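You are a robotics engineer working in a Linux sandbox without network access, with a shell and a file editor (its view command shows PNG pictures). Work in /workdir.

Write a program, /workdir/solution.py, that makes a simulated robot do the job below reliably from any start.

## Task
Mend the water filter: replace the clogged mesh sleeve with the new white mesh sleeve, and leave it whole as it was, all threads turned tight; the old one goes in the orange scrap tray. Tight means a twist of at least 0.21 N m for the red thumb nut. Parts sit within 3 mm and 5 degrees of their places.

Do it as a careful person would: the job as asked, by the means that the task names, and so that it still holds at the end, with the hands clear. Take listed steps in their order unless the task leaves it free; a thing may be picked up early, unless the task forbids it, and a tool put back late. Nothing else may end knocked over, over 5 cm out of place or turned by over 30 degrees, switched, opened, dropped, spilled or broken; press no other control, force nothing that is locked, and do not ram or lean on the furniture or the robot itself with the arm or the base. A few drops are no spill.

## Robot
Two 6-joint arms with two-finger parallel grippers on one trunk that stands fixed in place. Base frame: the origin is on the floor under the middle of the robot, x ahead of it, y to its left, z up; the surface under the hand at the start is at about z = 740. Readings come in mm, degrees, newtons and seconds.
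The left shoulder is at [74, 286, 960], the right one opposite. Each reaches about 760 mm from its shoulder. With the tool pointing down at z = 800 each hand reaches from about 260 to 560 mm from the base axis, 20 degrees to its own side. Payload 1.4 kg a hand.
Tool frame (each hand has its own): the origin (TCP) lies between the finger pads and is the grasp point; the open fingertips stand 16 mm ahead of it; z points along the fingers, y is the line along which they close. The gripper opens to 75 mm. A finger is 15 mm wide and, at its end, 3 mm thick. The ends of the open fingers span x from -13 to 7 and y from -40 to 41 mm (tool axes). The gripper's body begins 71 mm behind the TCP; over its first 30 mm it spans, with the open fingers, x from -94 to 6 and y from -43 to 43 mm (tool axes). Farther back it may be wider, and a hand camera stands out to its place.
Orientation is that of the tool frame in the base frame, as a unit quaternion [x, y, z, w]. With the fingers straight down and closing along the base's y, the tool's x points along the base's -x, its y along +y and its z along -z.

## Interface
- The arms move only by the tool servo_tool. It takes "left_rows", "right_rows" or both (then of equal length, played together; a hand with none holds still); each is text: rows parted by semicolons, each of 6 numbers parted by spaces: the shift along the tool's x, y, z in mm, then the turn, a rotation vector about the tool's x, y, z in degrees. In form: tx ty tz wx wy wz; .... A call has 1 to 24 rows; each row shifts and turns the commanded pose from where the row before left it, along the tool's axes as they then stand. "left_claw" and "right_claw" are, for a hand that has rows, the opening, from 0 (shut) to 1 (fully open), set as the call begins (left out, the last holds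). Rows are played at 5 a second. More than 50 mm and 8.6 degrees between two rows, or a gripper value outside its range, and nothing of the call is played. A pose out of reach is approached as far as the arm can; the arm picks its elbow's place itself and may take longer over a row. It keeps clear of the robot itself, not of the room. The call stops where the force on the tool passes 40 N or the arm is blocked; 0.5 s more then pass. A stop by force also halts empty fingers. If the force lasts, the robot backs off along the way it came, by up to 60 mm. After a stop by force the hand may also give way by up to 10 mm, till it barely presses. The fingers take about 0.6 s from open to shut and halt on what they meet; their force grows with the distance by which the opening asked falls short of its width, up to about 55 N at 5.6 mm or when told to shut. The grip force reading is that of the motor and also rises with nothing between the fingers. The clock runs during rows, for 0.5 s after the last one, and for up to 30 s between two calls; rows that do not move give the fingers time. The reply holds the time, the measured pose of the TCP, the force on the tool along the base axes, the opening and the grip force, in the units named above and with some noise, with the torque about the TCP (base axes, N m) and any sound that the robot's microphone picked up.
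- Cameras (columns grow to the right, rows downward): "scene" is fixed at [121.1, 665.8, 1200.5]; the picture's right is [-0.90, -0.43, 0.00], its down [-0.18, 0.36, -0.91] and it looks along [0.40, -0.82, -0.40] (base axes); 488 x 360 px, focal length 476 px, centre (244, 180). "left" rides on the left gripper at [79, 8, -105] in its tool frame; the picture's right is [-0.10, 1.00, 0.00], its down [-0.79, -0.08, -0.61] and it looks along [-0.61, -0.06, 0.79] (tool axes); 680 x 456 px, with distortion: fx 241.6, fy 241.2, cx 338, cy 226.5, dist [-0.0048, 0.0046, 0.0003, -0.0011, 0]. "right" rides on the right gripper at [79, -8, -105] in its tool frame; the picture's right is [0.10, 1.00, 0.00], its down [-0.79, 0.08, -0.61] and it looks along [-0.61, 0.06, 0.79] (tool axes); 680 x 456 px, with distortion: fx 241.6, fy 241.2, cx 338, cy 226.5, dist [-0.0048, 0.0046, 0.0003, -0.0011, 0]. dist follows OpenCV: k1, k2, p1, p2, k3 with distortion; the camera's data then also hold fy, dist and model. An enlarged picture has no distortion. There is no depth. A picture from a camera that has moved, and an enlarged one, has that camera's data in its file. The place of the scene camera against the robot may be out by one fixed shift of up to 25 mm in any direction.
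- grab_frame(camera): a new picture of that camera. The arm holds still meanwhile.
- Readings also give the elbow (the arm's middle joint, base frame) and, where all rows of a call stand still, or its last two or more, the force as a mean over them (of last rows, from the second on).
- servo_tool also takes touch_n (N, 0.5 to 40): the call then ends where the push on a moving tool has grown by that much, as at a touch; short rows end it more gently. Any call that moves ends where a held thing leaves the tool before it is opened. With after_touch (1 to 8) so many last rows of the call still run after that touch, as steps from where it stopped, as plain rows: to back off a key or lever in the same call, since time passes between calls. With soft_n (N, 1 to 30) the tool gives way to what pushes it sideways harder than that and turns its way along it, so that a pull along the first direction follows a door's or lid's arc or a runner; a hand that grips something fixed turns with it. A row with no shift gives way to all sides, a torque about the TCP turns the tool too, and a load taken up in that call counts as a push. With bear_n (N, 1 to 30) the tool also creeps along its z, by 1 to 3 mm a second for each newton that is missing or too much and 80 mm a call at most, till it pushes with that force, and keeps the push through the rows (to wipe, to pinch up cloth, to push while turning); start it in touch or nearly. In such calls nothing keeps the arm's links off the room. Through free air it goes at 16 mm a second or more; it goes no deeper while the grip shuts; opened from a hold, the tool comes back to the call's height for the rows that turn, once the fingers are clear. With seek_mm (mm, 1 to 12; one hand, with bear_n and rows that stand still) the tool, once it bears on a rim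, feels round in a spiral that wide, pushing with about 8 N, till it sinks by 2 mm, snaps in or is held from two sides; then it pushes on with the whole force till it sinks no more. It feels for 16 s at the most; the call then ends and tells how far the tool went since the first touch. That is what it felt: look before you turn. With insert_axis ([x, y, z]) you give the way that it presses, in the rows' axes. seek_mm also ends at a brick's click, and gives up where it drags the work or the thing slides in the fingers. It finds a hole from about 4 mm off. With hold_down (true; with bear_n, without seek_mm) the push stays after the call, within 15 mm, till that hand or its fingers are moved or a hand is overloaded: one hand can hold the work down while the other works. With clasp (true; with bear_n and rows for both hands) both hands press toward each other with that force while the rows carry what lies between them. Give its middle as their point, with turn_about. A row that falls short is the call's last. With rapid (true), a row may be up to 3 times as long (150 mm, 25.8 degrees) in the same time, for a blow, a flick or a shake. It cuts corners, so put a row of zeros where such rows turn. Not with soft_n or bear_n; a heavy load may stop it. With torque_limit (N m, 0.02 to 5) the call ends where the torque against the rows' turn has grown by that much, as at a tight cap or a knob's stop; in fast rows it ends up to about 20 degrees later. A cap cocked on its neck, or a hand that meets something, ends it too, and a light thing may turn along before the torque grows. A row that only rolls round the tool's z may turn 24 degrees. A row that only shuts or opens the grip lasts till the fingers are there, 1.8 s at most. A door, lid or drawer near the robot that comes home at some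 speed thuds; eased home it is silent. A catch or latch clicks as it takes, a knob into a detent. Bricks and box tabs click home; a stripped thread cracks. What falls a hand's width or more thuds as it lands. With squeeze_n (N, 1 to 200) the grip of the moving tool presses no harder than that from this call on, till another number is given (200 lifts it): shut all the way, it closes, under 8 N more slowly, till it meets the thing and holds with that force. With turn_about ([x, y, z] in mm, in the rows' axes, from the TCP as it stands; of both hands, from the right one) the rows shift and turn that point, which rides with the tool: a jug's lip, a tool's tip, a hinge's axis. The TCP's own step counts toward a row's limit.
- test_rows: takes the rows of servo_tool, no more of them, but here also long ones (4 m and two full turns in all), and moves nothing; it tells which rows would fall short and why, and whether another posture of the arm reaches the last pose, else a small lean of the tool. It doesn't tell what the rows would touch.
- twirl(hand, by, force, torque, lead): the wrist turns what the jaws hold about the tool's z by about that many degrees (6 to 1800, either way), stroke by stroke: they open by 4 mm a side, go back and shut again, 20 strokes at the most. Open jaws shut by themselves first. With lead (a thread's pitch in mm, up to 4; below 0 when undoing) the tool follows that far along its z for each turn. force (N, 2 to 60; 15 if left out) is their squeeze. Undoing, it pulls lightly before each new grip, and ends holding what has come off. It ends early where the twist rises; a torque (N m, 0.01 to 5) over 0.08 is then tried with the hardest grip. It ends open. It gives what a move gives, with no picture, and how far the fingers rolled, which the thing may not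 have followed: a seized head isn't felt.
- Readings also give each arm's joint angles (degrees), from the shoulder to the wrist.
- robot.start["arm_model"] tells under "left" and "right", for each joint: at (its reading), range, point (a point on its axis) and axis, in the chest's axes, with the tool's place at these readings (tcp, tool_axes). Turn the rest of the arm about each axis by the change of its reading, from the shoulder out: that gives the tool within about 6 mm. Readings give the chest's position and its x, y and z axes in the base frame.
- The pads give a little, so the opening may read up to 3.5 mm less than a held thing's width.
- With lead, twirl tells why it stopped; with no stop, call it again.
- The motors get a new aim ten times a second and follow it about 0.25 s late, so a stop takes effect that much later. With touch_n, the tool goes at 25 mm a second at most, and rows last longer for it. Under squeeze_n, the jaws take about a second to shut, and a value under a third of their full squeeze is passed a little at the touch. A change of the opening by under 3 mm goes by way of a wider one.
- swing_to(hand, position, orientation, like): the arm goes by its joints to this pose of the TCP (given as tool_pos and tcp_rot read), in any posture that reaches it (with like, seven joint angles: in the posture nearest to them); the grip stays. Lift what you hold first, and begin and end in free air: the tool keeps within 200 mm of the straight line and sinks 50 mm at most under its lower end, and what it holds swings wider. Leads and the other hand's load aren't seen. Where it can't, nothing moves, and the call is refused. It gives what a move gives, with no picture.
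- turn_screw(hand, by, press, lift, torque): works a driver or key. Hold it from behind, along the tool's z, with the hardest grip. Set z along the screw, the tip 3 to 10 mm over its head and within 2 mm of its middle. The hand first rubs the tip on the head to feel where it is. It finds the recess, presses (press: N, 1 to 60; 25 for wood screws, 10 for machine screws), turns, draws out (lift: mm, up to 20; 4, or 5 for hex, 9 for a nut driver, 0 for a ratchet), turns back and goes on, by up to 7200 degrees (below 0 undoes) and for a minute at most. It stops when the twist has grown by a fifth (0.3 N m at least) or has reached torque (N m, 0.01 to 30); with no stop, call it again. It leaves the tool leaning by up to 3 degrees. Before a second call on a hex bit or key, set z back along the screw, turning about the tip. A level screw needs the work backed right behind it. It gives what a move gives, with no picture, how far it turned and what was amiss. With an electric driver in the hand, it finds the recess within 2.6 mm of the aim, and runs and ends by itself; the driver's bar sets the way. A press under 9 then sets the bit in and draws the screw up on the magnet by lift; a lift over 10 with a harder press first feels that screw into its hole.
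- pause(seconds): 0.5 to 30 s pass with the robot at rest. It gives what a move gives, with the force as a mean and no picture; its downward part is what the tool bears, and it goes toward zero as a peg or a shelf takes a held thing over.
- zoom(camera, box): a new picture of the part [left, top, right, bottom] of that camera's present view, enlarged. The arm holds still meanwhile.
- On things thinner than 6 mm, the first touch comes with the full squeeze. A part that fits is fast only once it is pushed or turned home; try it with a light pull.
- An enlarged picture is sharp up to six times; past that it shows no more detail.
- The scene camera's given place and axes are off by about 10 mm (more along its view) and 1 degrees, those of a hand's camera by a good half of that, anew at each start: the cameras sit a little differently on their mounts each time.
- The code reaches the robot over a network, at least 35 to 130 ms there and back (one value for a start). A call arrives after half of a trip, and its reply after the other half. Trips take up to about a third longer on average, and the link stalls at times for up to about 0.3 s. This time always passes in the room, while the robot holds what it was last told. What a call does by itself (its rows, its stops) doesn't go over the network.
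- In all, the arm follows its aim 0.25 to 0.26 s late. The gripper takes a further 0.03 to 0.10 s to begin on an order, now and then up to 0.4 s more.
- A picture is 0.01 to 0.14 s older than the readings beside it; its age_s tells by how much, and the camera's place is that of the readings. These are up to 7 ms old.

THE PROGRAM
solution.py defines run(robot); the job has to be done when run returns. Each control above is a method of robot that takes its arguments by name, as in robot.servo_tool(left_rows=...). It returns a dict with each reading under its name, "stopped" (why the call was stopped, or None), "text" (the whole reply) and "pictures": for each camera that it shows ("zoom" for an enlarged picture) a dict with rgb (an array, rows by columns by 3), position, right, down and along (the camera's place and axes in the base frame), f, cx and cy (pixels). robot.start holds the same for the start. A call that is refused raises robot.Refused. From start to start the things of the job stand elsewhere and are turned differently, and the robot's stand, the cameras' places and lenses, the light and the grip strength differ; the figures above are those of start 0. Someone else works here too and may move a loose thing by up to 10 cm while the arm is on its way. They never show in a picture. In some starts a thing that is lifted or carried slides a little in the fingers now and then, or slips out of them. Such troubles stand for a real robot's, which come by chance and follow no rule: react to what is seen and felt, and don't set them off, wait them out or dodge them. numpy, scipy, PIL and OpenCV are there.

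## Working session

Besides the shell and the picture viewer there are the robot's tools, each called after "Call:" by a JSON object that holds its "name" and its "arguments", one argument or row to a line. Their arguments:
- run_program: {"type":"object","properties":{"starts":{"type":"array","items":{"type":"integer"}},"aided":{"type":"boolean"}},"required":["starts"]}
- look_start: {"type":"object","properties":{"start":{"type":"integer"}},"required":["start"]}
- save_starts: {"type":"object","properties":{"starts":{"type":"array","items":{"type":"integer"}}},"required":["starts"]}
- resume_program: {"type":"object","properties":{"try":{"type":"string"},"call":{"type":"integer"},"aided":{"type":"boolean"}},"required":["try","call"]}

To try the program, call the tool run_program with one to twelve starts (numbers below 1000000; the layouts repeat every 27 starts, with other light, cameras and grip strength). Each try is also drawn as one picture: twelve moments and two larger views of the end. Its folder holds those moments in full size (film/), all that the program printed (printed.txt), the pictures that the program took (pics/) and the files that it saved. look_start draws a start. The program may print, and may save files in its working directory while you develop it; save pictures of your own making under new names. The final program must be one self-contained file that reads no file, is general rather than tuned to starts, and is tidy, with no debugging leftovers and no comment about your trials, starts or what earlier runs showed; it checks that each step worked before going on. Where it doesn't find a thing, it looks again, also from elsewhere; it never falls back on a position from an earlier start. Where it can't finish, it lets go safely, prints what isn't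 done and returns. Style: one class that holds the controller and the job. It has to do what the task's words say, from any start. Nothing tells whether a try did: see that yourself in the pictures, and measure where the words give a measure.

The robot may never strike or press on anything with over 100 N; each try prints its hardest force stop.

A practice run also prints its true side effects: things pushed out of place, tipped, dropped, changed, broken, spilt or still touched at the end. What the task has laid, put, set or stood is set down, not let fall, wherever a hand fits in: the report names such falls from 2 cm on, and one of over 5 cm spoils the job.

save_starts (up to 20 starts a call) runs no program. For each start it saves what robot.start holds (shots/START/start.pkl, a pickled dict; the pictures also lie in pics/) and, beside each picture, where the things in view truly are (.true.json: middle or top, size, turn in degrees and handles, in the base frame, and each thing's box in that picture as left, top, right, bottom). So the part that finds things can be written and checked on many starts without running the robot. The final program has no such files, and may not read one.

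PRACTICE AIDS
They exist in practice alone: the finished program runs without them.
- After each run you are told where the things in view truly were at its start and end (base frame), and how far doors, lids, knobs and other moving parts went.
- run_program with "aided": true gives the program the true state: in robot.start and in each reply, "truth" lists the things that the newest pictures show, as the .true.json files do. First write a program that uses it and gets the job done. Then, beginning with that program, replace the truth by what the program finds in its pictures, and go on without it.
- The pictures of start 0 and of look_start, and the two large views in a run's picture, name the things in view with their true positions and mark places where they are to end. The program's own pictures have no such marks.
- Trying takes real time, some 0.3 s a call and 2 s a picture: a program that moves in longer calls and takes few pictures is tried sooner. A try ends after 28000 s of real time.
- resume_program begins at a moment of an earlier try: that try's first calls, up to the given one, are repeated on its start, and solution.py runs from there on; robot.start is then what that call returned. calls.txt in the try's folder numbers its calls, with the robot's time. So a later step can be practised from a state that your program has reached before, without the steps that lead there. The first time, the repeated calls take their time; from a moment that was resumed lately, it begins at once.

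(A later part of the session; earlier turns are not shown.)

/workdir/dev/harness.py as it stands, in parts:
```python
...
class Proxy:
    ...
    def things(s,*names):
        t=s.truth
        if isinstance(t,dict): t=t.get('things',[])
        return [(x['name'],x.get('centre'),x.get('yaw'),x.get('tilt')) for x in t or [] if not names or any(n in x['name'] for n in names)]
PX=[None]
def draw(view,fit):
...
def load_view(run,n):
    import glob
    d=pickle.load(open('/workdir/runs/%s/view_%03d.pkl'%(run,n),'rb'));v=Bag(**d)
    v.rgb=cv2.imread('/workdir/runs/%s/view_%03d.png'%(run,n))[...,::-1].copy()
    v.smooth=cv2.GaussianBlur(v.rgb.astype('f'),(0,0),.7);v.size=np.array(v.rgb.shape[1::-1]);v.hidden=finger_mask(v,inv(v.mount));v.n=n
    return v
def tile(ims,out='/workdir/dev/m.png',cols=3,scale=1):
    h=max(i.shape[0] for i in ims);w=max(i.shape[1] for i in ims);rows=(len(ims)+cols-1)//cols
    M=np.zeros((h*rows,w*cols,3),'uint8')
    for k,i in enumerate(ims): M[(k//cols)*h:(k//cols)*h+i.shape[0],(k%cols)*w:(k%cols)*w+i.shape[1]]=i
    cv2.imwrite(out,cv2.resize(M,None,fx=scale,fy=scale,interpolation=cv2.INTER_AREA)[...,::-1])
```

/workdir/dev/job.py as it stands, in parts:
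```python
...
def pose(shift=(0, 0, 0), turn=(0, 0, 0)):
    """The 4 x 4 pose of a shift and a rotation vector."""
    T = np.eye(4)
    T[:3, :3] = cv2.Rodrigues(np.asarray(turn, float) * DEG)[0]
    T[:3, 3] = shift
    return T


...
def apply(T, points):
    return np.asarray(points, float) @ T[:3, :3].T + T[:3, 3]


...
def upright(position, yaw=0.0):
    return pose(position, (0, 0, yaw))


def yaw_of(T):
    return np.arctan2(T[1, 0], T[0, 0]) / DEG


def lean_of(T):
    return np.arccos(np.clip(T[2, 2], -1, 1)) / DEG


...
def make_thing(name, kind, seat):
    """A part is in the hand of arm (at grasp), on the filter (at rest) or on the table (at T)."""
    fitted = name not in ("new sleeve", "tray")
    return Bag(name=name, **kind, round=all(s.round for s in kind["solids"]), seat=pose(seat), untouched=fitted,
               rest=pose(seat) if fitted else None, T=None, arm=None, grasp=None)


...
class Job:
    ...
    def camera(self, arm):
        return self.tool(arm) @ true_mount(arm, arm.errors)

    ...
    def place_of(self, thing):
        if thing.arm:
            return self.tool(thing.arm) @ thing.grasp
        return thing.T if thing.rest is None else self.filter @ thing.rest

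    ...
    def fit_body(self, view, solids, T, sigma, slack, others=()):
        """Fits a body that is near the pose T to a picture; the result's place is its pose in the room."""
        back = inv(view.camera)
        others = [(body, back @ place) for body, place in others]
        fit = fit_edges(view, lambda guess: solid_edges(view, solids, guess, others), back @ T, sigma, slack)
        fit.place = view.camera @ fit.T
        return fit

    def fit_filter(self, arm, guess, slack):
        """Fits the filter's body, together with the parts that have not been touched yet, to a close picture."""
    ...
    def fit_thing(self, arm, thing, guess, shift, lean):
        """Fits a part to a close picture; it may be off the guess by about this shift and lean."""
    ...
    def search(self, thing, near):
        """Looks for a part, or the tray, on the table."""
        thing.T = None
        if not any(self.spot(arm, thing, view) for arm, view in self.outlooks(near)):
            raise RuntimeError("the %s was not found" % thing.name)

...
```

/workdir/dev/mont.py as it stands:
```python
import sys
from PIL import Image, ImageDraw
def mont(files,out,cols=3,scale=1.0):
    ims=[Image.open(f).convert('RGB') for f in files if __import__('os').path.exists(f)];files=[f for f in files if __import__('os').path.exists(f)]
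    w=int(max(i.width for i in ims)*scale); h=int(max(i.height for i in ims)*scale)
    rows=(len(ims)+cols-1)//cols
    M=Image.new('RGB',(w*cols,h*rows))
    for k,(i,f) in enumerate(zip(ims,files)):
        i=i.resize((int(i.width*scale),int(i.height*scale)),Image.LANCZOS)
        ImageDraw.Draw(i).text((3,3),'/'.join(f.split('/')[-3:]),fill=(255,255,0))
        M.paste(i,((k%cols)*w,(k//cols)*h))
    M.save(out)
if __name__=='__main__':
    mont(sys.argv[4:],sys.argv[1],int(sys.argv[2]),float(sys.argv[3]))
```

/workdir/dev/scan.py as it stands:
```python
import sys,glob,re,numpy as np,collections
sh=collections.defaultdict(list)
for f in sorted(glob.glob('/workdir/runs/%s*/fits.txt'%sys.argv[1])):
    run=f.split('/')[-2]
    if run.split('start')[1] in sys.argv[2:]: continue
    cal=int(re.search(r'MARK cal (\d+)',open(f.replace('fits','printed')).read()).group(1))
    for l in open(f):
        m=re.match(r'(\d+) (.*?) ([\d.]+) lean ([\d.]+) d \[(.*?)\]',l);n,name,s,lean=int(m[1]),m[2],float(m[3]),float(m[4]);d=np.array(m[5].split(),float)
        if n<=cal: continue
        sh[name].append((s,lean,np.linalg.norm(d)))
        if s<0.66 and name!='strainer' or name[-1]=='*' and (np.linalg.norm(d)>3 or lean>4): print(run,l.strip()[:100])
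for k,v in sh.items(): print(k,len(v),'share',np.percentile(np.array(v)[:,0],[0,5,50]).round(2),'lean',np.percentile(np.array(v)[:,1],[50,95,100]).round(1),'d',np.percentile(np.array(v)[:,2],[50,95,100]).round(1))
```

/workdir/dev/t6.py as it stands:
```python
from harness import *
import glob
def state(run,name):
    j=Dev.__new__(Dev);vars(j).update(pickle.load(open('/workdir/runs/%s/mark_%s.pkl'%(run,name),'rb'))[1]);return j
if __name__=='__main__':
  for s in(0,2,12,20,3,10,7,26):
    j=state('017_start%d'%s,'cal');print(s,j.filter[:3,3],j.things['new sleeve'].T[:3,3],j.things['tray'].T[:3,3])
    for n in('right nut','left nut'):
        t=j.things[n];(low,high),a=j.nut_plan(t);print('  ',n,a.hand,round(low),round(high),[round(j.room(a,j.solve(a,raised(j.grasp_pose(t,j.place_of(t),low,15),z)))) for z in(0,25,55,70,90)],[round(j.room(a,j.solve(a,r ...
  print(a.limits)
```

```bash
cd /workdir && cat runs/018_start4/printed.txt | head -70; head -120 runs/018_start4/fits.txt | tail -75
```

```text
MARK cal 39 t 71.8
MARK s0 39 t 71.8
#39 right nut right 15 -80 140 -1
MARK s1 90 t 195.3
#90 left nut left 15 -142 83 -2
MARK s2 144 t 323.6
#144 pick cover left 2.10 15 [0.] [445. -10. 794.]
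MARK s3 165 t 359.8
#165 pick strainer left 2.20 15 [-39.] [446. -10. 798.]
MARK s4 185 t 390.3
#185 pick old sleeve left 1.79 15 [-39. -21.] [446.  -9. 756.]
MARK s5 206 t 421.4
#206 pick new sleeve right 1.79 15 [17. 37.] [ 498. -162.  739.]
#236 new sleeve sits True [-0.74 -0.1  -0.33] lean 0.5 yaw 19.7
MARK s6 236 t 463.2
#236 pick strainer left 2.36 15 [-73. -39.] [254. -14. 742.]
#264 strainer sits True [-0.94  1.39  1.05] lean 1.5 yaw 0.1
MARK s7 264 t 503.8
#264 pick cover left 2.01 15 [-120.   15.] [ 285. -148.  744.]
#318 cover sits True [ 0.54 -0.74  0.15] lean 0.2 yaw -0.2
MARK s8 318 t 578.5
#318 left nut left 15 -142 83 -2
#318 pick left nut left 2.20 15 [-47.] [314.  31. 742.]
#323 The left nut is not where it should be; looking for it.
MARK lost323 323 t 589.3
#332 left nut left 15 -142 78 -5
#332 pick left nut left 1.98 15 [-94.] [241.  93. 741.]
#352 blocked left nut 16.1
  #388 STOPPED stopped in row 11 (left hand): the torque grew by the amount asked
#390 twists at 0.07 [0.12 0.2  0.25 0.31 0.42 0.3  0.58 0.48] True
#403 left nut sits True [-0.56  0.13  0.88] lean 0.7 yaw 0.0
MARK s9 403 t 757.1
#403 right nut right 15 -80 140 -1
#403 pick right nut right 2.16 15 [42.] [312. -76. 741.]
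  #451 STOPPED stopped in row 17 (right hand): the torque grew by the amount asked; the commanded pose is now the measured on
#453 twists at 0.05 [0.15 0.29 0.29 0.41 0.46 0.56] True
#464 right nut sits True [-0.37 -0.16  0.38] lean 0.9 yaw -0.0
DONE
MARK done 466 t 909.9
#466 left nut left 15 -142 83 -2
breakaway left nut [-0.35 -0.37 -0.35 -0.28 -0.23 -0.26 -0.25 -0.21 -0.08 -0.07 -0.04 -0.08 -0.07 -0.1 ]
#489 twists at 0.00 [0.11 0.1  0.13 0.16 0.12 0.19] False
#497 twists at 0.00 [0.19 0.28 0.36 0.42 0.51 0.56] True
169 filter 0.89 lean 0.1 d [ 0.7 -0.   1.3] at [446.8  -9.5 741.2] yaw -0.1
171 filter 0.91 lean 0.2 d [-1.6 -0.3 -1.1] at [445.3  -9.6 740.1] yaw -0.1
175 strainer* 0.82 lean 0.7 d [-0.2  0.3  0.3] at [446.   -8.8 843.1] yaw -0.0
179 strainer* 0.81 lean 0.4 d [ 0.  -0.2 -0.1] at [254.5 -14.3 774.5] yaw -34.9
185 strainer 0.70 lean 0.3 d [-0.5 -0.   0.9] at [253.4 -13.9 742.2] yaw -35.0
188 filter 0.85 lean 0.6 d [ 0.3 -0.2 -0.5] at [446.   -9.6 739.6] yaw -0.1
190 filter 0.85 lean 0.1 d [ 0.5 -0.9  0. ] at [446.1  -9.7 739.6] yaw -0.2
194 old sleeve* 0.83 lean 0.6 d [-1.4 -0.3  0.5] at [445.6  -9.2 809.4] yaw -0.2
199 old sleeve* 0.85 lean 0.5 d [ 0.   0.1 -0. ] at [383.8 178.6 797.2] yaw 17.6
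206 old sleeve 0.94 lean 0.3 d [ 0.5 -0.4  1. ] at [384.  178.1 743.3] yaw 17.6
211 new sleeve 1.00 lean 0.2 d [ 3.6 -0.6  0.4] at [ 501.4 -162.7  739.3] yaw -0.0
214 new sleeve 1.00 lean 0.2 d [ 0.1 -0.5 -0.3] at [ 501.3 -163.3  739. ] yaw -0.0
218 new sleeve* 1.00 lean 0.3 d [0.3 0.6 0.1] at [ 501.3 -162.2  753.6] yaw 0.0
223 new sleeve* 1.00 lean 0.4 d [-0.1 -0.1  0.1] at [444.7  -9.8 815.4] yaw 19.6
224 filter 0.86 lean 0.4 d [-0.3  1.5  1.4] at [445.8  -8.1 741. ] yaw -0.2
228 new sleeve* 1.00 lean 0.7 d [ 0.  0. -0.] at [445.9  -8.6 800.6] yaw 19.7
229 filter 0.90 lean 0.3 d [-0.1 -0.1 -0.2] at [445.8  -8.5 740.8] yaw -0.2
235 filter 0.94 lean 0.5 d [-0.3  0.9  0.8] at [445.6  -7.9 741.5] yaw -0.2
236 new sleeve 0.95 lean 0.5 d [ 0.1  0.5 -0.7] at [445.1  -8.1 757.2] yaw 19.5
241 strainer 0.72 lean 0.4 d [ 0.3  1.6 -0.8] at [253.8 -12.4 741.3] yaw -35.0
244 strainer 0.68 lean 0.4 d [-0.3 -0.2 -0.1] at [253.8 -12.8 741.3] yaw -35.0
248 strainer* 0.79 lean 0.2 d [-0.8 -0.6 -0.3] at [255.6 -16.5 758.4] yaw -34.9
252 strainer* 0.81 lean 0.3 d [-0.   0.2  0.1] at [443.2  -9.8 851.3] yaw -0.7
253 filter 0.90 lean 0.1 d [ 0.1 -0.8 -1.5] at [446.   -9.4 740.1] yaw -0.1
256 strainer* 0.81 lean 0.5 d [ 0.  -0.1 -0.1] at [445.   -9.6 831.7] yaw -0.2
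257 filter 0.89 lean 0.3 d [-0.7 -1.   0.1] at [445.5 -10.2 740.1] yaw -0.2
263 filter 0.89 lean 0.2 d [0.1 0.4 1.2] at [446.   -9.5 741.3] yaw -0.0
264 strainer 0.73 lean 1.5 d [-1.5  0.4 -0.6] at [444.   -7.8 800.4] yaw 0.0
267 cover 0.99 lean 0.6 d [-0.8  0.2 -1.6] at [ 283.8 -148.2  742.9] yaw -135.0
269 cover 0.98 lean 0.4 d [-0.1 -0.6  0.1] at [ 284.  -148.5  742.9] yaw -134.9
273 cover* 0.97 lean 0.7 d [-0.4 -0.2  0.1] at [ 283.1 -146.9  754.4] yaw -135.2
278 cover* 0.98 lean 0.5 d [ 0.1  0.  -0.1] at [443.2  -9.5 860.6] yaw -0.5
279 filter 0.93 lean 0.1 d [ 0.4 -0.3  0.2] at [446.5  -9.7 741.5] yaw -0.0
284 cover* 0.99 lean 0.8 d [-0. -0.  0.] at [446.5 -10.2 846.4] yaw 0.1
285 filter 0.95 lean 0.2 d [-1.6 -1.7 -1. ] at [445.1 -11.2 740.5] yaw -0.4
290 cover* 0.99 lean 0.7 d [-0.  0.  0.] at [445.1 -11.7 847.3] yaw -0.4
291 filter 0.96 lean 0.3 d [ 0.3  0.1 -0.1] at [445.6 -10.8 740.4] yaw -0.1
296 cover* 0.99 lean 0.7 d [-0. -0. -0.] at [446.   -9.8 847.8] yaw 0.2
297 filter 0.94 lean 0.1 d [-0.1  0.1  0.1] at [445.8 -10.2 740.4] yaw -0.2
299 cover* 0.97 lean 0.8 d [-0.  0.  0.] at [445.2  -9.  830.2] yaw 0.2
300 filter 0.94 lean 0.2 d [-0.3 -0.2 -0.1] at [445.7 -10.3 740.3] yaw -0.2
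305 cover* 0.98 lean 0.7 d [-0. -0. -0.] at [444.8  -9.3 826.7] yaw 0.2
306 filter 0.92 lean 0.2 d [-0.4 -0.3  0.3] at [445.6 -10.3 740.6] yaw -0.1
310 cover* 0.97 lean 0.3 d [-0.  0. -0.] at [446.2 -10.2 828.9] yaw -0.2
311 filter 0.93 lean 0.2 d [-0.  -0.1 -0.3] at [445.8 -10.3 740.3] yaw -0.1
317 filter 0.98 lean 0.2 d [-0.1 -0.5  0.8] at [445.9 -10.6 741.1] yaw 0.0
318 cover 1.00 lean 0.2 d [ 0.3 -0.1  0.1] at [446.6 -11.2 796.2] yaw -0.1
323 right nut 0.00 lean 0.0 d [ 0. -0. -0.] at [314.3  30.7 741.6] yaw -130.3
330 filter 0.78 lean 0.1 d [-1.6  1.8 -1.5] at [444.5  -8.6 739.6] yaw -0.2
331 right nut 0.01 lean 0.4 d [ 2.  -4.   1.6] at [448.   55.7 810.5] yaw 0.0
332 right nut 0.79 lean 0.1 d [ 0.9 -0.1  1.4] at [240.9  92.9 741.4] yaw 0.0
335 right nut 0.87 lean 0.1 d [ 1.  -0.2 -0.4] at [241.9  92.7 741. ] yaw 0.0
338 right nut 0.88 lean 0.3 d [-0.7  0.6 -0.6] at [241.2  93.3 740.4] yaw 0.0
342 right nut 0.86 lean 0.4 d [-1.9  0.  -0.1] at [241.9  90.6 759.4] yaw -0.0
346 right nut 0.85 lean 0.2 d [-0.1  0.   0.1] at [444.9  59.4 845.3] yaw 89.0
347 filter 0.79 lean 0.1 d [-1.   1.4 -1.7] at [445.1  -8.9 739.3] yaw -0.2
350 right nut 0.88 lean 0.4 d [-0.1  0.   0. ] at [445.2  61.7 825.3] yaw 89.2
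351 filter 0.83 lean 0.1 d [-0.4 -0.6  0. ] at [444.8  -9.4 739.4] yaw -0.2
354 right nut 0.87 lean 1.2 d [-0.1  0.   0.1] at [443.6  62.5 828. ] yaw 89.2
355 filter 0.89 lean 0.1 d [ 0.5 -0.2  1.6] at [445.4  -9.5 740.8] yaw -0.2
360 right nut 0.83 lean 0.6 d [-0.  0.  0.] at [445.1  59.9 826.7] yaw 88.7
361 filter 0.87 lean 0.2 d [-0.7 -0.9 -1.3] at [444.7 -10.2 739.4] yaw -0.2
402 filter 0.90 lean 0.1 d [1.2 0.7 1.2] at [446.   -9.3 740.5] yaw -0.5
403 right nut 0.83 lean 0.7 d [-0.8  0.2  0.9] at [445.8  61.  805.2] yaw -0.5
408 right nut 0.83 lean 0.2 d [ 0.5 -0.4 -1.1] at [312.  -76.8 739.5] yaw -98.7
411 right nut 0.83 lean 0.2 d [-0.3  0.2  0.2] at [311.7 -76.6 739.7] yaw -98.7
415 right nut* 0.90 lean 0.4 d [ 0.2  0.  -0.3] at [314.7 -74.  756.8] yaw -98.7
419 right nut* 0.86 lean 0.5 d [-0.1 -0.   0. ] at [443.2 -78.4 843.9] yaw -141.0
420 filter 0.91 lean 0.1 d [ 0.3 -0.2 -0.6] at [446.2  -9.4 739.7] yaw -0.5
423 right nut* 0.81 lean 0.3 d [ 0.1 -0.  -0. ] at [445.2 -79.3 827.4] yaw -141.2
424 filter 0.88 lean 0.1 d [-0.3  0.2 -0.3] at [446.1  -9.2 739.4] yaw -0.4
463 filter 0.92 lean 0.2 d [-0.4  1.1  0.8] at [445.8  -7.9 740.4] yaw -0.4
464 right nut 0.83 lean 0.9 d [-0.5 -0.4  0.4] at [444.9 -78.6 804.5] yaw -0.4
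469 filter 0.95 lean 0.1 d [ 0.  -1.  -0.6] at [445.9  -9.2 739.5] yaw -0.5
471 filter 0.90 lean 0.1 d [-0.4 -0.5 -0.4] at [445.5  -9.8 739.2] yaw -0.5
```

```bash
cd /workdir && export OMP_NUM_THREADS=1 && cat > dev/t12.py <<'E'
from t6 import *
import re
PX[0]=None
def marks(run): return {m[1]:int(m[2]) for m in re.finditer(r'MARK (\w+) (\d+)',open('/workdir/runs/%s/printed.txt'%run).read())}
for name,a,b in (('strainer','s3','s4'),('old sleeve','s4','s5'),('right nut','s0','s1'),('left nut','s1','s2'),('cover','s2','s3')):
  out=[]
  for f in sorted(glob.glob('/workdir/runs/018*/fits.txt')):
    run=f.split('/')[-2];M=marks(run);j=state(run,a)
    old=j.things;j.things={n:make_thing(n,*p) for n,p in PARTS.items()}
    for n,o in old.items():
        for k in('rest','T','untouched'): setattr(j.things[n],k,getattr(o,k))
    t=j.things[name]
    for l in open(f):
        m=re.match(r'(\d+) (.*?) ([\d.]+) lean ([\d.]+) d \[(.*?)\] at \[(.*?)\] yaw (.*)',l)
        if m[2]=='filter' and M[a]<int(m[1])<M[b]:
            v=load_view(run,int(m[1]));T=upright(np.array(m[6].split(),float),float(m[7]));j.look=lambda *a:v
            j.fit_body=lambda *a:Job.fit_body(j,*a)
            t.untouched=False
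            F=j.fit_filter(None,T,6);near=t.seat[:3,3]+[0,0,t.top]
            j.filter=upright(apply(F.place,near),yaw_of(F.place))@pose(-near)
            g=j.fit_thing(None,t,j.filter@t.seat,3,2)
            off=apply(g.place,(0,0,t.top))-apply(j.filter@t.seat,(0,0,t.top))
            ray=apply(g.place,(0,0,t.top))-v.camera[:3,3];h=np.arctan2(ray[1],ray[0])/DEG
            o=apply(upright((0,0,0),-h),off);out.append([*o,lean_of(g.place),g.share])
  out=np.array(out);print(name,len(out),'mean(along,side,z,lean,share)',out.mean(0),'sd',out.std(0))
E
cd dev && python3 t12.py
```

```text
strainer 24 mean(along,side,z,lean,share) [ 0.07  0.06 -0.33  0.56  0.88] sd [0.48 0.09 0.45 0.32 0.04]
old sleeve 28 mean(along,side,z,lean,share) [-1.02 -0.64 -0.37  0.47  0.83] sd [0.53 0.76 0.4  0.21 0.08]
right nut 24 mean(along,side,z,lean,share) [ 0.24  0.   -0.3   0.32  0.97] sd [0.27 0.04 0.27 0.11 0.02]
left nut 24 mean(along,side,z,lean,share) [ 0.31  0.05 -0.38  0.31  0.97] sd [0.33 0.06 0.48 0.08 0.01]
cover 24 mean(along,side,z,lean,share) [-0.13  0.08  0.06  0.16  0.99] sd [0.26 0.12 0.09 0.15 0.01]
```

```bash
cd /workdir && python3 dev/scan.py 018 8 | tail -14; for s in 27 29 39 47 30 37 4 6 9 11 13 8; do echo $s $(grep -h -E "sleeve sits|strainer sits" runs/018_start$s/printed.txt | sed 's/.*\[/[/; s/\].*/]/') $(grep -h "pick strainer" runs/018_start$s/printed.txt | tail -1); done
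```

```text
018_start47 249 new sleeve* 0.57 lean 2.1 d [ 0.2  0.3 -1.1] at [494.3  51.9 815.3] yaw 24.8
018_start47 260 new sleeve* 0.64 lean 0.7 d [ 0.   0.  -0.3] at [499.7  54.3 803. ] yaw 24.5
018_start47 398 right nut 0.64 lean 0.5 d [ 0.  0. -0.] at [497.3 121.4 826.8] yaw -85.5
filter 385 share [0.58 0.79 0.93] lean [0.2 0.5 1.1] d [0.9 2.8 7.4]
right nut* 69 share [0.73 0.77 0.86] lean [0.4 0.9 1.3] d [0.2 2.  2.5]
right nut 172 share [0.   0.71 0.84] lean [0.3 1.  1.7] d [0.6 1.7 4.7]
cover* 87 share [0.83 0.86 0.98] lean [0.7 1.1 1.3] d [0.  1.2 2.7]
cover 44 share [0.98 0.98 0.99] lean [0.3 0.6 0.6] d [0.5 1.6 2.2]
strainer* 60 share [0.72 0.75 0.82] lean [0.5 0.9 1. ] d [0.4 1.7 2.8]
strainer 44 share [0.63 0.64 0.7 ] lean [0.4 1.5 1.5] d [1.  1.9 2.7]
old sleeve* 23 share [0.72 0.74 0.8 ] lean [0.6 0.9 0.9] d [0.2 1.5 1.7]
old sleeve 11 share [0.82 0.84 0.93] lean [0.4 0.7 0.8] d [0.9 3.5 4.5]
new sleeve 43 share [0.03 0.15 0.97] lean [0.4 0.8 2.3] d [1.3 7.5 9.9]
new sleeve* 37 share [0.57 0.63 1.  ] lean [0.5 1.6 2.1] d [0.1 1.3 1.7]
27 [-0.92 0.68 -0.52] [-2.08 -1.08 0.95] #260 pick strainer right 2.38 15 [67. 38.] [329. 44. 744.]
29 [ 0.92 -0.28 -0.48] [-0.6 -0.12 0.83] #261 pick strainer right 2.36 15 [54. 23.] [ 298. -106. 740.]
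39 [ 0.29 0.87 -0.47] [0.33 1.65 0.64] #247 pick strainer left 2.11 15 [-60. -28.] [299. 61. 741.]
47 [ 1.14 0.38 -0.89] [0.79 0.82 1.07] #277 pick strainer left 2.40 15 [-43. -29.] [314. 61. 741.]
30 [ 0.58 0.08 -0.33] [1.03 1.12 0.81] #230 pick strainer left 2.32 15 [-59. -37.] [ 312. -119. 744.]
37 [-1.31 0.01 0.14] [-1.9 -0.57 1.2 ] #233 pick strainer right 1.81 15 [83. 19.] [239. 133. 747.]
4 [-0.74 -0.1 -0.33] [-0.94 1.39 1.05] #236 pick strainer left 2.36 15 [-73. -39.] [254. -14. 742.]
6 [-1.63 -0.38 -0.36] [-2.86 1.44 0.14] #233 pick strainer left 2.36 15 [-73. -46.] [269. -29. 741.]
9 [ 0.78 0.47 -0.43] [ 0.3 -0.53 1.05] #234 pick strainer left 2.32 15 [-75. -28.] [268. 91. 740.]
11 [-0.36 0.15 -0.49] [-0.68 -1.49 0.42] #238 pick strainer right 2.37 15 [64. 33.] [284. -46. 740.]
13 [-1.16 -0.83 -0.53] [-1.8 -1.71 0.48] #249 pick strainer right 2.34 15 [73. 39.] [ 267. -107. 742.]
8 [-1.19 -0.82 -0.35] [-2.37 -1.85 0.54] #231 pick strainer right 2.30 15 [86. 36.] [253. -16. 741.]
```

```bash
cd /workdir && export OMP_NUM_THREADS=1 && cat > dev/t13.py <<'E'
from t6 import *
import re
PX[0]=None
ims=[]
for run,mk,n in (('018_start4','s3',171),('018_start4','s7',264),('018_start6','s7',259)):
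    j=state(run,mk);old=j.things;j.things={n:make_thing(n,*p) for n,p in PARTS.items()}
    for k,o in old.items():
        for a in('rest','T','untouched'): setattr(j.things[k],a,getattr(o,a))
    t=j.things['strainer'];v=load_view(run,n);j.look=lambda *a:v;j.fit_body=lambda *a:Job.fit_body(j,*a)
    t.untouched=False
    if mk=='s3':
        F=j.fit_filter(None,j.filter,6);j.filter=F.place
    g=j.fit_thing(None,t,j.place_of(t),3,2);print(run,g.share,g.place[:3,3],j.place_of(t)[:3,3],lean_of(g.place))
    c=g.edges.pixels.mean(0).astype(int);r=int(np.ptp(g.edges.pixels,axis=0).max()*.65)
    for im in(v.rgb,draw(v,g)): ims.append(cv2.resize(im[max(c[1]-r,0):c[1]+r,max(c[0]-r,0):c[0]+r],(480,480),interpolation=cv2.INTER_CUBIC))
tile(ims[::2]+ims[1::2])
E
cd dev && python3 t13.py
```

```text
018_start4 0.8795180722891566 [444.96  -8.85 798.47] [445.49  -9.49 798.14] 0.696247921226789
018_start4 0.7777777777777778 [443.49  -7.42 800.73] [444.04  -7.83 800.36] 1.9971819489931615
018_start6 0.6411764705882353 [385.52 -35.77 799.43] [385.58 -35.86 799.4 ] 0.8388633311214476
```

View /workdir/dev/m.png

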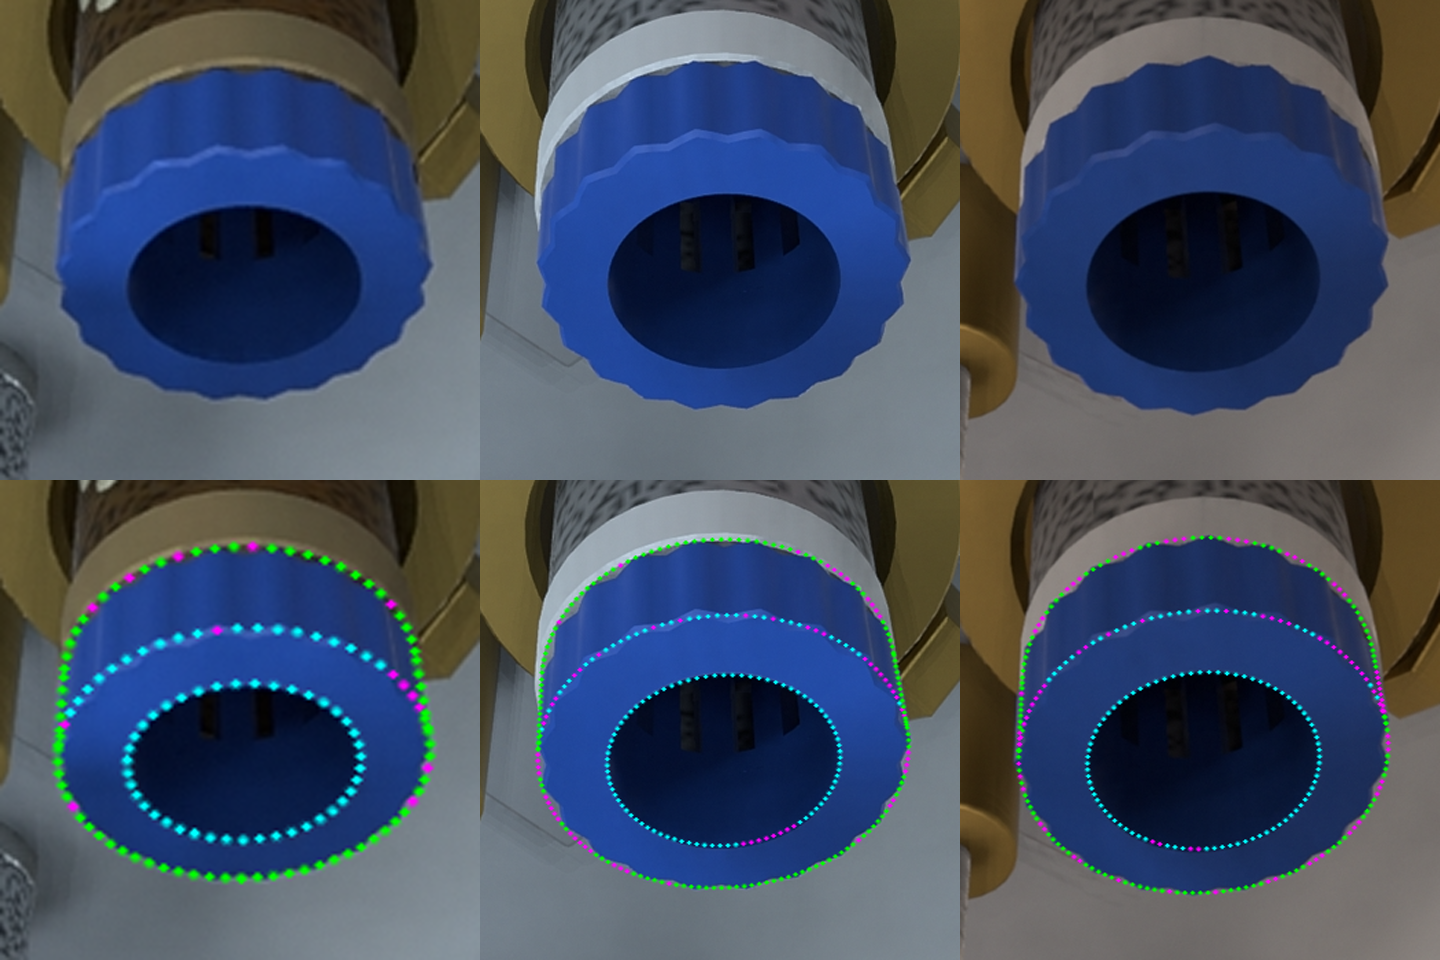

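```bash
cd /workdir && export OMP_NUM_THREADS=1 && cat > dev/t14.py <<'E'
from t6 import *
import re
PX[0]=None
for name,mk,radii in (('strainer','s7',(22.05,22.15,22.25)),('left nut','s9',(14.65,14.75,14.85)),('right nut','done',(14.65,14.75,14.85))):
 for r in radii:
  out=[]
  for f in sorted(glob.glob('/workdir/runs/018*/fits.txt')):
    run=f.split('/')[-2]
    m=re.search(r'#(\d+) %s sits'%name,open(f.replace('fits','printed')).read())
    if not m: continue
    j=state(run,mk);old=j.things;j.things={n:make_thing(n,*p) for n,p in PARTS.items()}
    for n,o in old.items():
        for k in('rest','T','untouched'): setattr(j.things[n],k,getattr(o,k))
    t=j.things[name];t.solids[0].radius=r
    v=load_view(run,int(m[1]));j.look=lambda *a:v;j.fit_body=lambda *a:Job.fit_body(j,*a)
    g=j.fit_thing(None,t,j.filter@t.seat,3,2)
    off=apply(g.place,(0,0,t.top))-apply(j.filter@t.seat,(0,0,t.top))
    ray=apply(g.place,(0,0,t.top))-v.camera[:3,3];h=np.arctan2(ray[1],ray[0])/DEG
    o=apply(upright((0,0,0),-h),off);out.append([*o,lean_of(g.place),g.share,np.linalg.norm(ray)])
  out=np.array(out);print(name,r,len(out),'mean(along,side,z,lean,share)',out.mean(0),'sd',out.std(0))
E
cd dev && python3 t14.py; cd ..; grep -h blocked runs/018_*/printed.txt | head -30
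```

```text
strainer 22.05 12 mean(along,side,z,lean,share) [ -1.31   0.29   0.71   1.14   0.68 168.62] sd [1.13 0.79 0.39 0.32 0.04 2.95]
strainer 22.15 12 mean(along,side,z,lean,share) [ -0.98   0.29   0.28   1.15   0.68 169.17] sd [1.16 0.78 0.34 0.27 0.04 2.86]
strainer 22.25 12 mean(along,side,z,lean,share) [ -0.64   0.28  -0.19   1.11   0.69 169.75] sd [1.22 0.78 0.37 0.26 0.05 3.08]
left nut 14.65 11 mean(along,side,z,lean,share) [ -0.35  -0.05   0.61   0.73   0.86 165.89] sd [0.34 0.13 0.41 0.37 0.03 2.6 ]
left nut 14.75 11 mean(along,side,z,lean,share) [  0.11  -0.     0.1    0.83   0.86 166.57] sd [0.26 0.14 0.29 0.31 0.04 2.35]
left nut 14.85 11 mean(along,side,z,lean,share) [  0.8   -0.    -0.68   0.93   0.87 167.62] sd [0.27 0.13 0.33 0.25 0.03 2.6 ]
right nut 14.65 11 mean(along,side,z,lean,share) [ -0.42  -0.03   0.34   0.85   0.87 165.93] sd [0.32 0.18 0.53 0.28 0.02 3.19]
right nut 14.75 11 mean(along,side,z,lean,share) [  0.09  -0.03  -0.2    0.94   0.88 166.68] sd [0.27 0.19 0.65 0.23 0.02 3.01]
right nut 14.85 11 mean(along,side,z,lean,share) [  0.85  -0.01  -1.06   1.01   0.88 167.83] sd [0.3  0.19 0.6  0.17 0.03 3.01]
#320 blocked left nut 16.4
#327 blocked left nut 16.6
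#334 blocked left nut 16.8
#357 blocked left nut 16.8
#357 blocked left nut 17.0
#377 blocked left nut 16.9
#393 blocked left nut 16.8
#496 blocked right nut 16.3
#517 blocked right nut 16.5
#543 blocked right nut 16.5
#352 blocked left nut 16.1
#376 blocked left nut 17.1
#383 blocked left nut 15.9
#392 blocked left nut 18.1
#297 blocked cover 49.8
#327 blocked cover 50.0
#357 blocked cover 51.1
#387 blocked cover 52.3
#417 blocked cover 51.7
#447 blocked cover 50.6
```

```bash
cd /workdir && ls runs/018_start29 | grep -v -E "^(fit_|view_)"; ls runs/018_start29/film; grep -n -E "MARK|not where|pick" runs/018_start29/printed.txt; grep "new sleeve" runs/018_start29/fits.txt | head -12; python3 dev/mont.py dev/m.png 4 0.7 runs/018_start29/film/*.png
```

```text
calls.txt
film
film.png
fits.txt
log.pkl
mark_cal.pkl
mark_done.pkl
mark_lost225.pkl
mark_s0.pkl
mark_s1.pkl
mark_s2.pkl
mark_s3.pkl
mark_s4.pkl
mark_s5.pkl
mark_s6.pkl
mark_s7.pkl
mark_s8.pkl
mark_s9.pkl
pics
printed.txt
solution.py
00_0s.png
01_41s.png
02_77s.png
03_119s.png
04_174s.png
05_249s.png
06_349s.png
07_492s.png
08_675s.png
09_791s.png
10_930s.png
11_1084s.png
1:MARK cal 42 t 69.4
2:MARK s0 42 t 69.4
4:MARK s1 93 t 193.2
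6:MARK s2 157 t 328.3
7:#157 pick cover right 2.14 15 [2.] [ 494. -113.  796.]
8:MARK s3 177 t 358.9
9:#177 pick strainer right 2.20 15 [23.] [ 494. -114.  798.]
10:MARK s4 197 t 387.9
11:#197 pick old sleeve left 1.44 35 [-44. -26.] [ 493. -113.  756.]
12:MARK s5 220 t 429.8
13:#220 pick new sleeve right 1.79 15 [ 1. 23.] [ 518. -294.  739.]
14:#225 The new sleeve is not where it should be; looking for it.
15:MARK lost225 225 t 440.3
16:#234 pick new sleeve right 1.79 15 [ 7. 23.] [ 533. -244.  739.]
18:MARK s6 261 t 481.5
19:#261 pick strainer right 2.36 15 [54. 23.] [ 298. -106.  740.]
21:MARK s7 300 t 531.6
22:#300 pick cover right 2.27 15 [47.  2.] [ 357. -301.  739.]
24:MARK s8 335 t 576.7
26:#335 pick left nut right 2.20 15 [41.] [357. -46. 742.]
37:MARK s9 472 t 801.9
39:#472 pick right nut right 2.20 15 [22.] [ 358. -181.  740.]
47:MARK done 598 t 1033.4
21 new sleeve 1.00 lean 0.1 d [ 2.  -3.  -1.4] at [ 518.  -294.   738.6] yaw -0.0
225 new sleeve 0.03 lean 0.1 d [5.5 7.7 2.9] at [ 523.5 -286.3  741.6] yaw -0.0
233 new sleeve 0.10 lean 1.4 d [-2.3 -4.6 -3.4] at [ 489.2 -120.5  751.3] yaw 2.0
234 new sleeve 0.97 lean 0.3 d [ 1.1  0.2 -1.4] at [ 533.1 -243.8  738.6] yaw 0.0
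237 new sleeve 1.00 lean 0.3 d [ 3.7 -0.6  0.3] at [ 537.2 -244.6  738.9] yaw 0.0
239 new sleeve 0.99 lean 0.2 d [ 0.5  0.4 -0.3] at [ 537.4 -244.3  738.6] yaw -0.0
243 new sleeve* 0.99 lean 0.3 d [ 0.4 -0.6 -0.2] at [ 537.6 -245.5  753.3] yaw -0.1
248 new sleeve* 0.99 lean 0.2 d [-0.2 -0.1  0.6] at [ 487.3 -117.3  816.3] yaw 16.5
253 new sleeve* 1.00 lean 0.5 d [-0.  0. -0.] at [ 493.5 -113.3  798. ] yaw 16.2
261 new sleeve 0.92 lean 0.2 d [ 0.1 -0.4 -0.8] at [ 494.3 -113.   756.4] yaw 16.1
```

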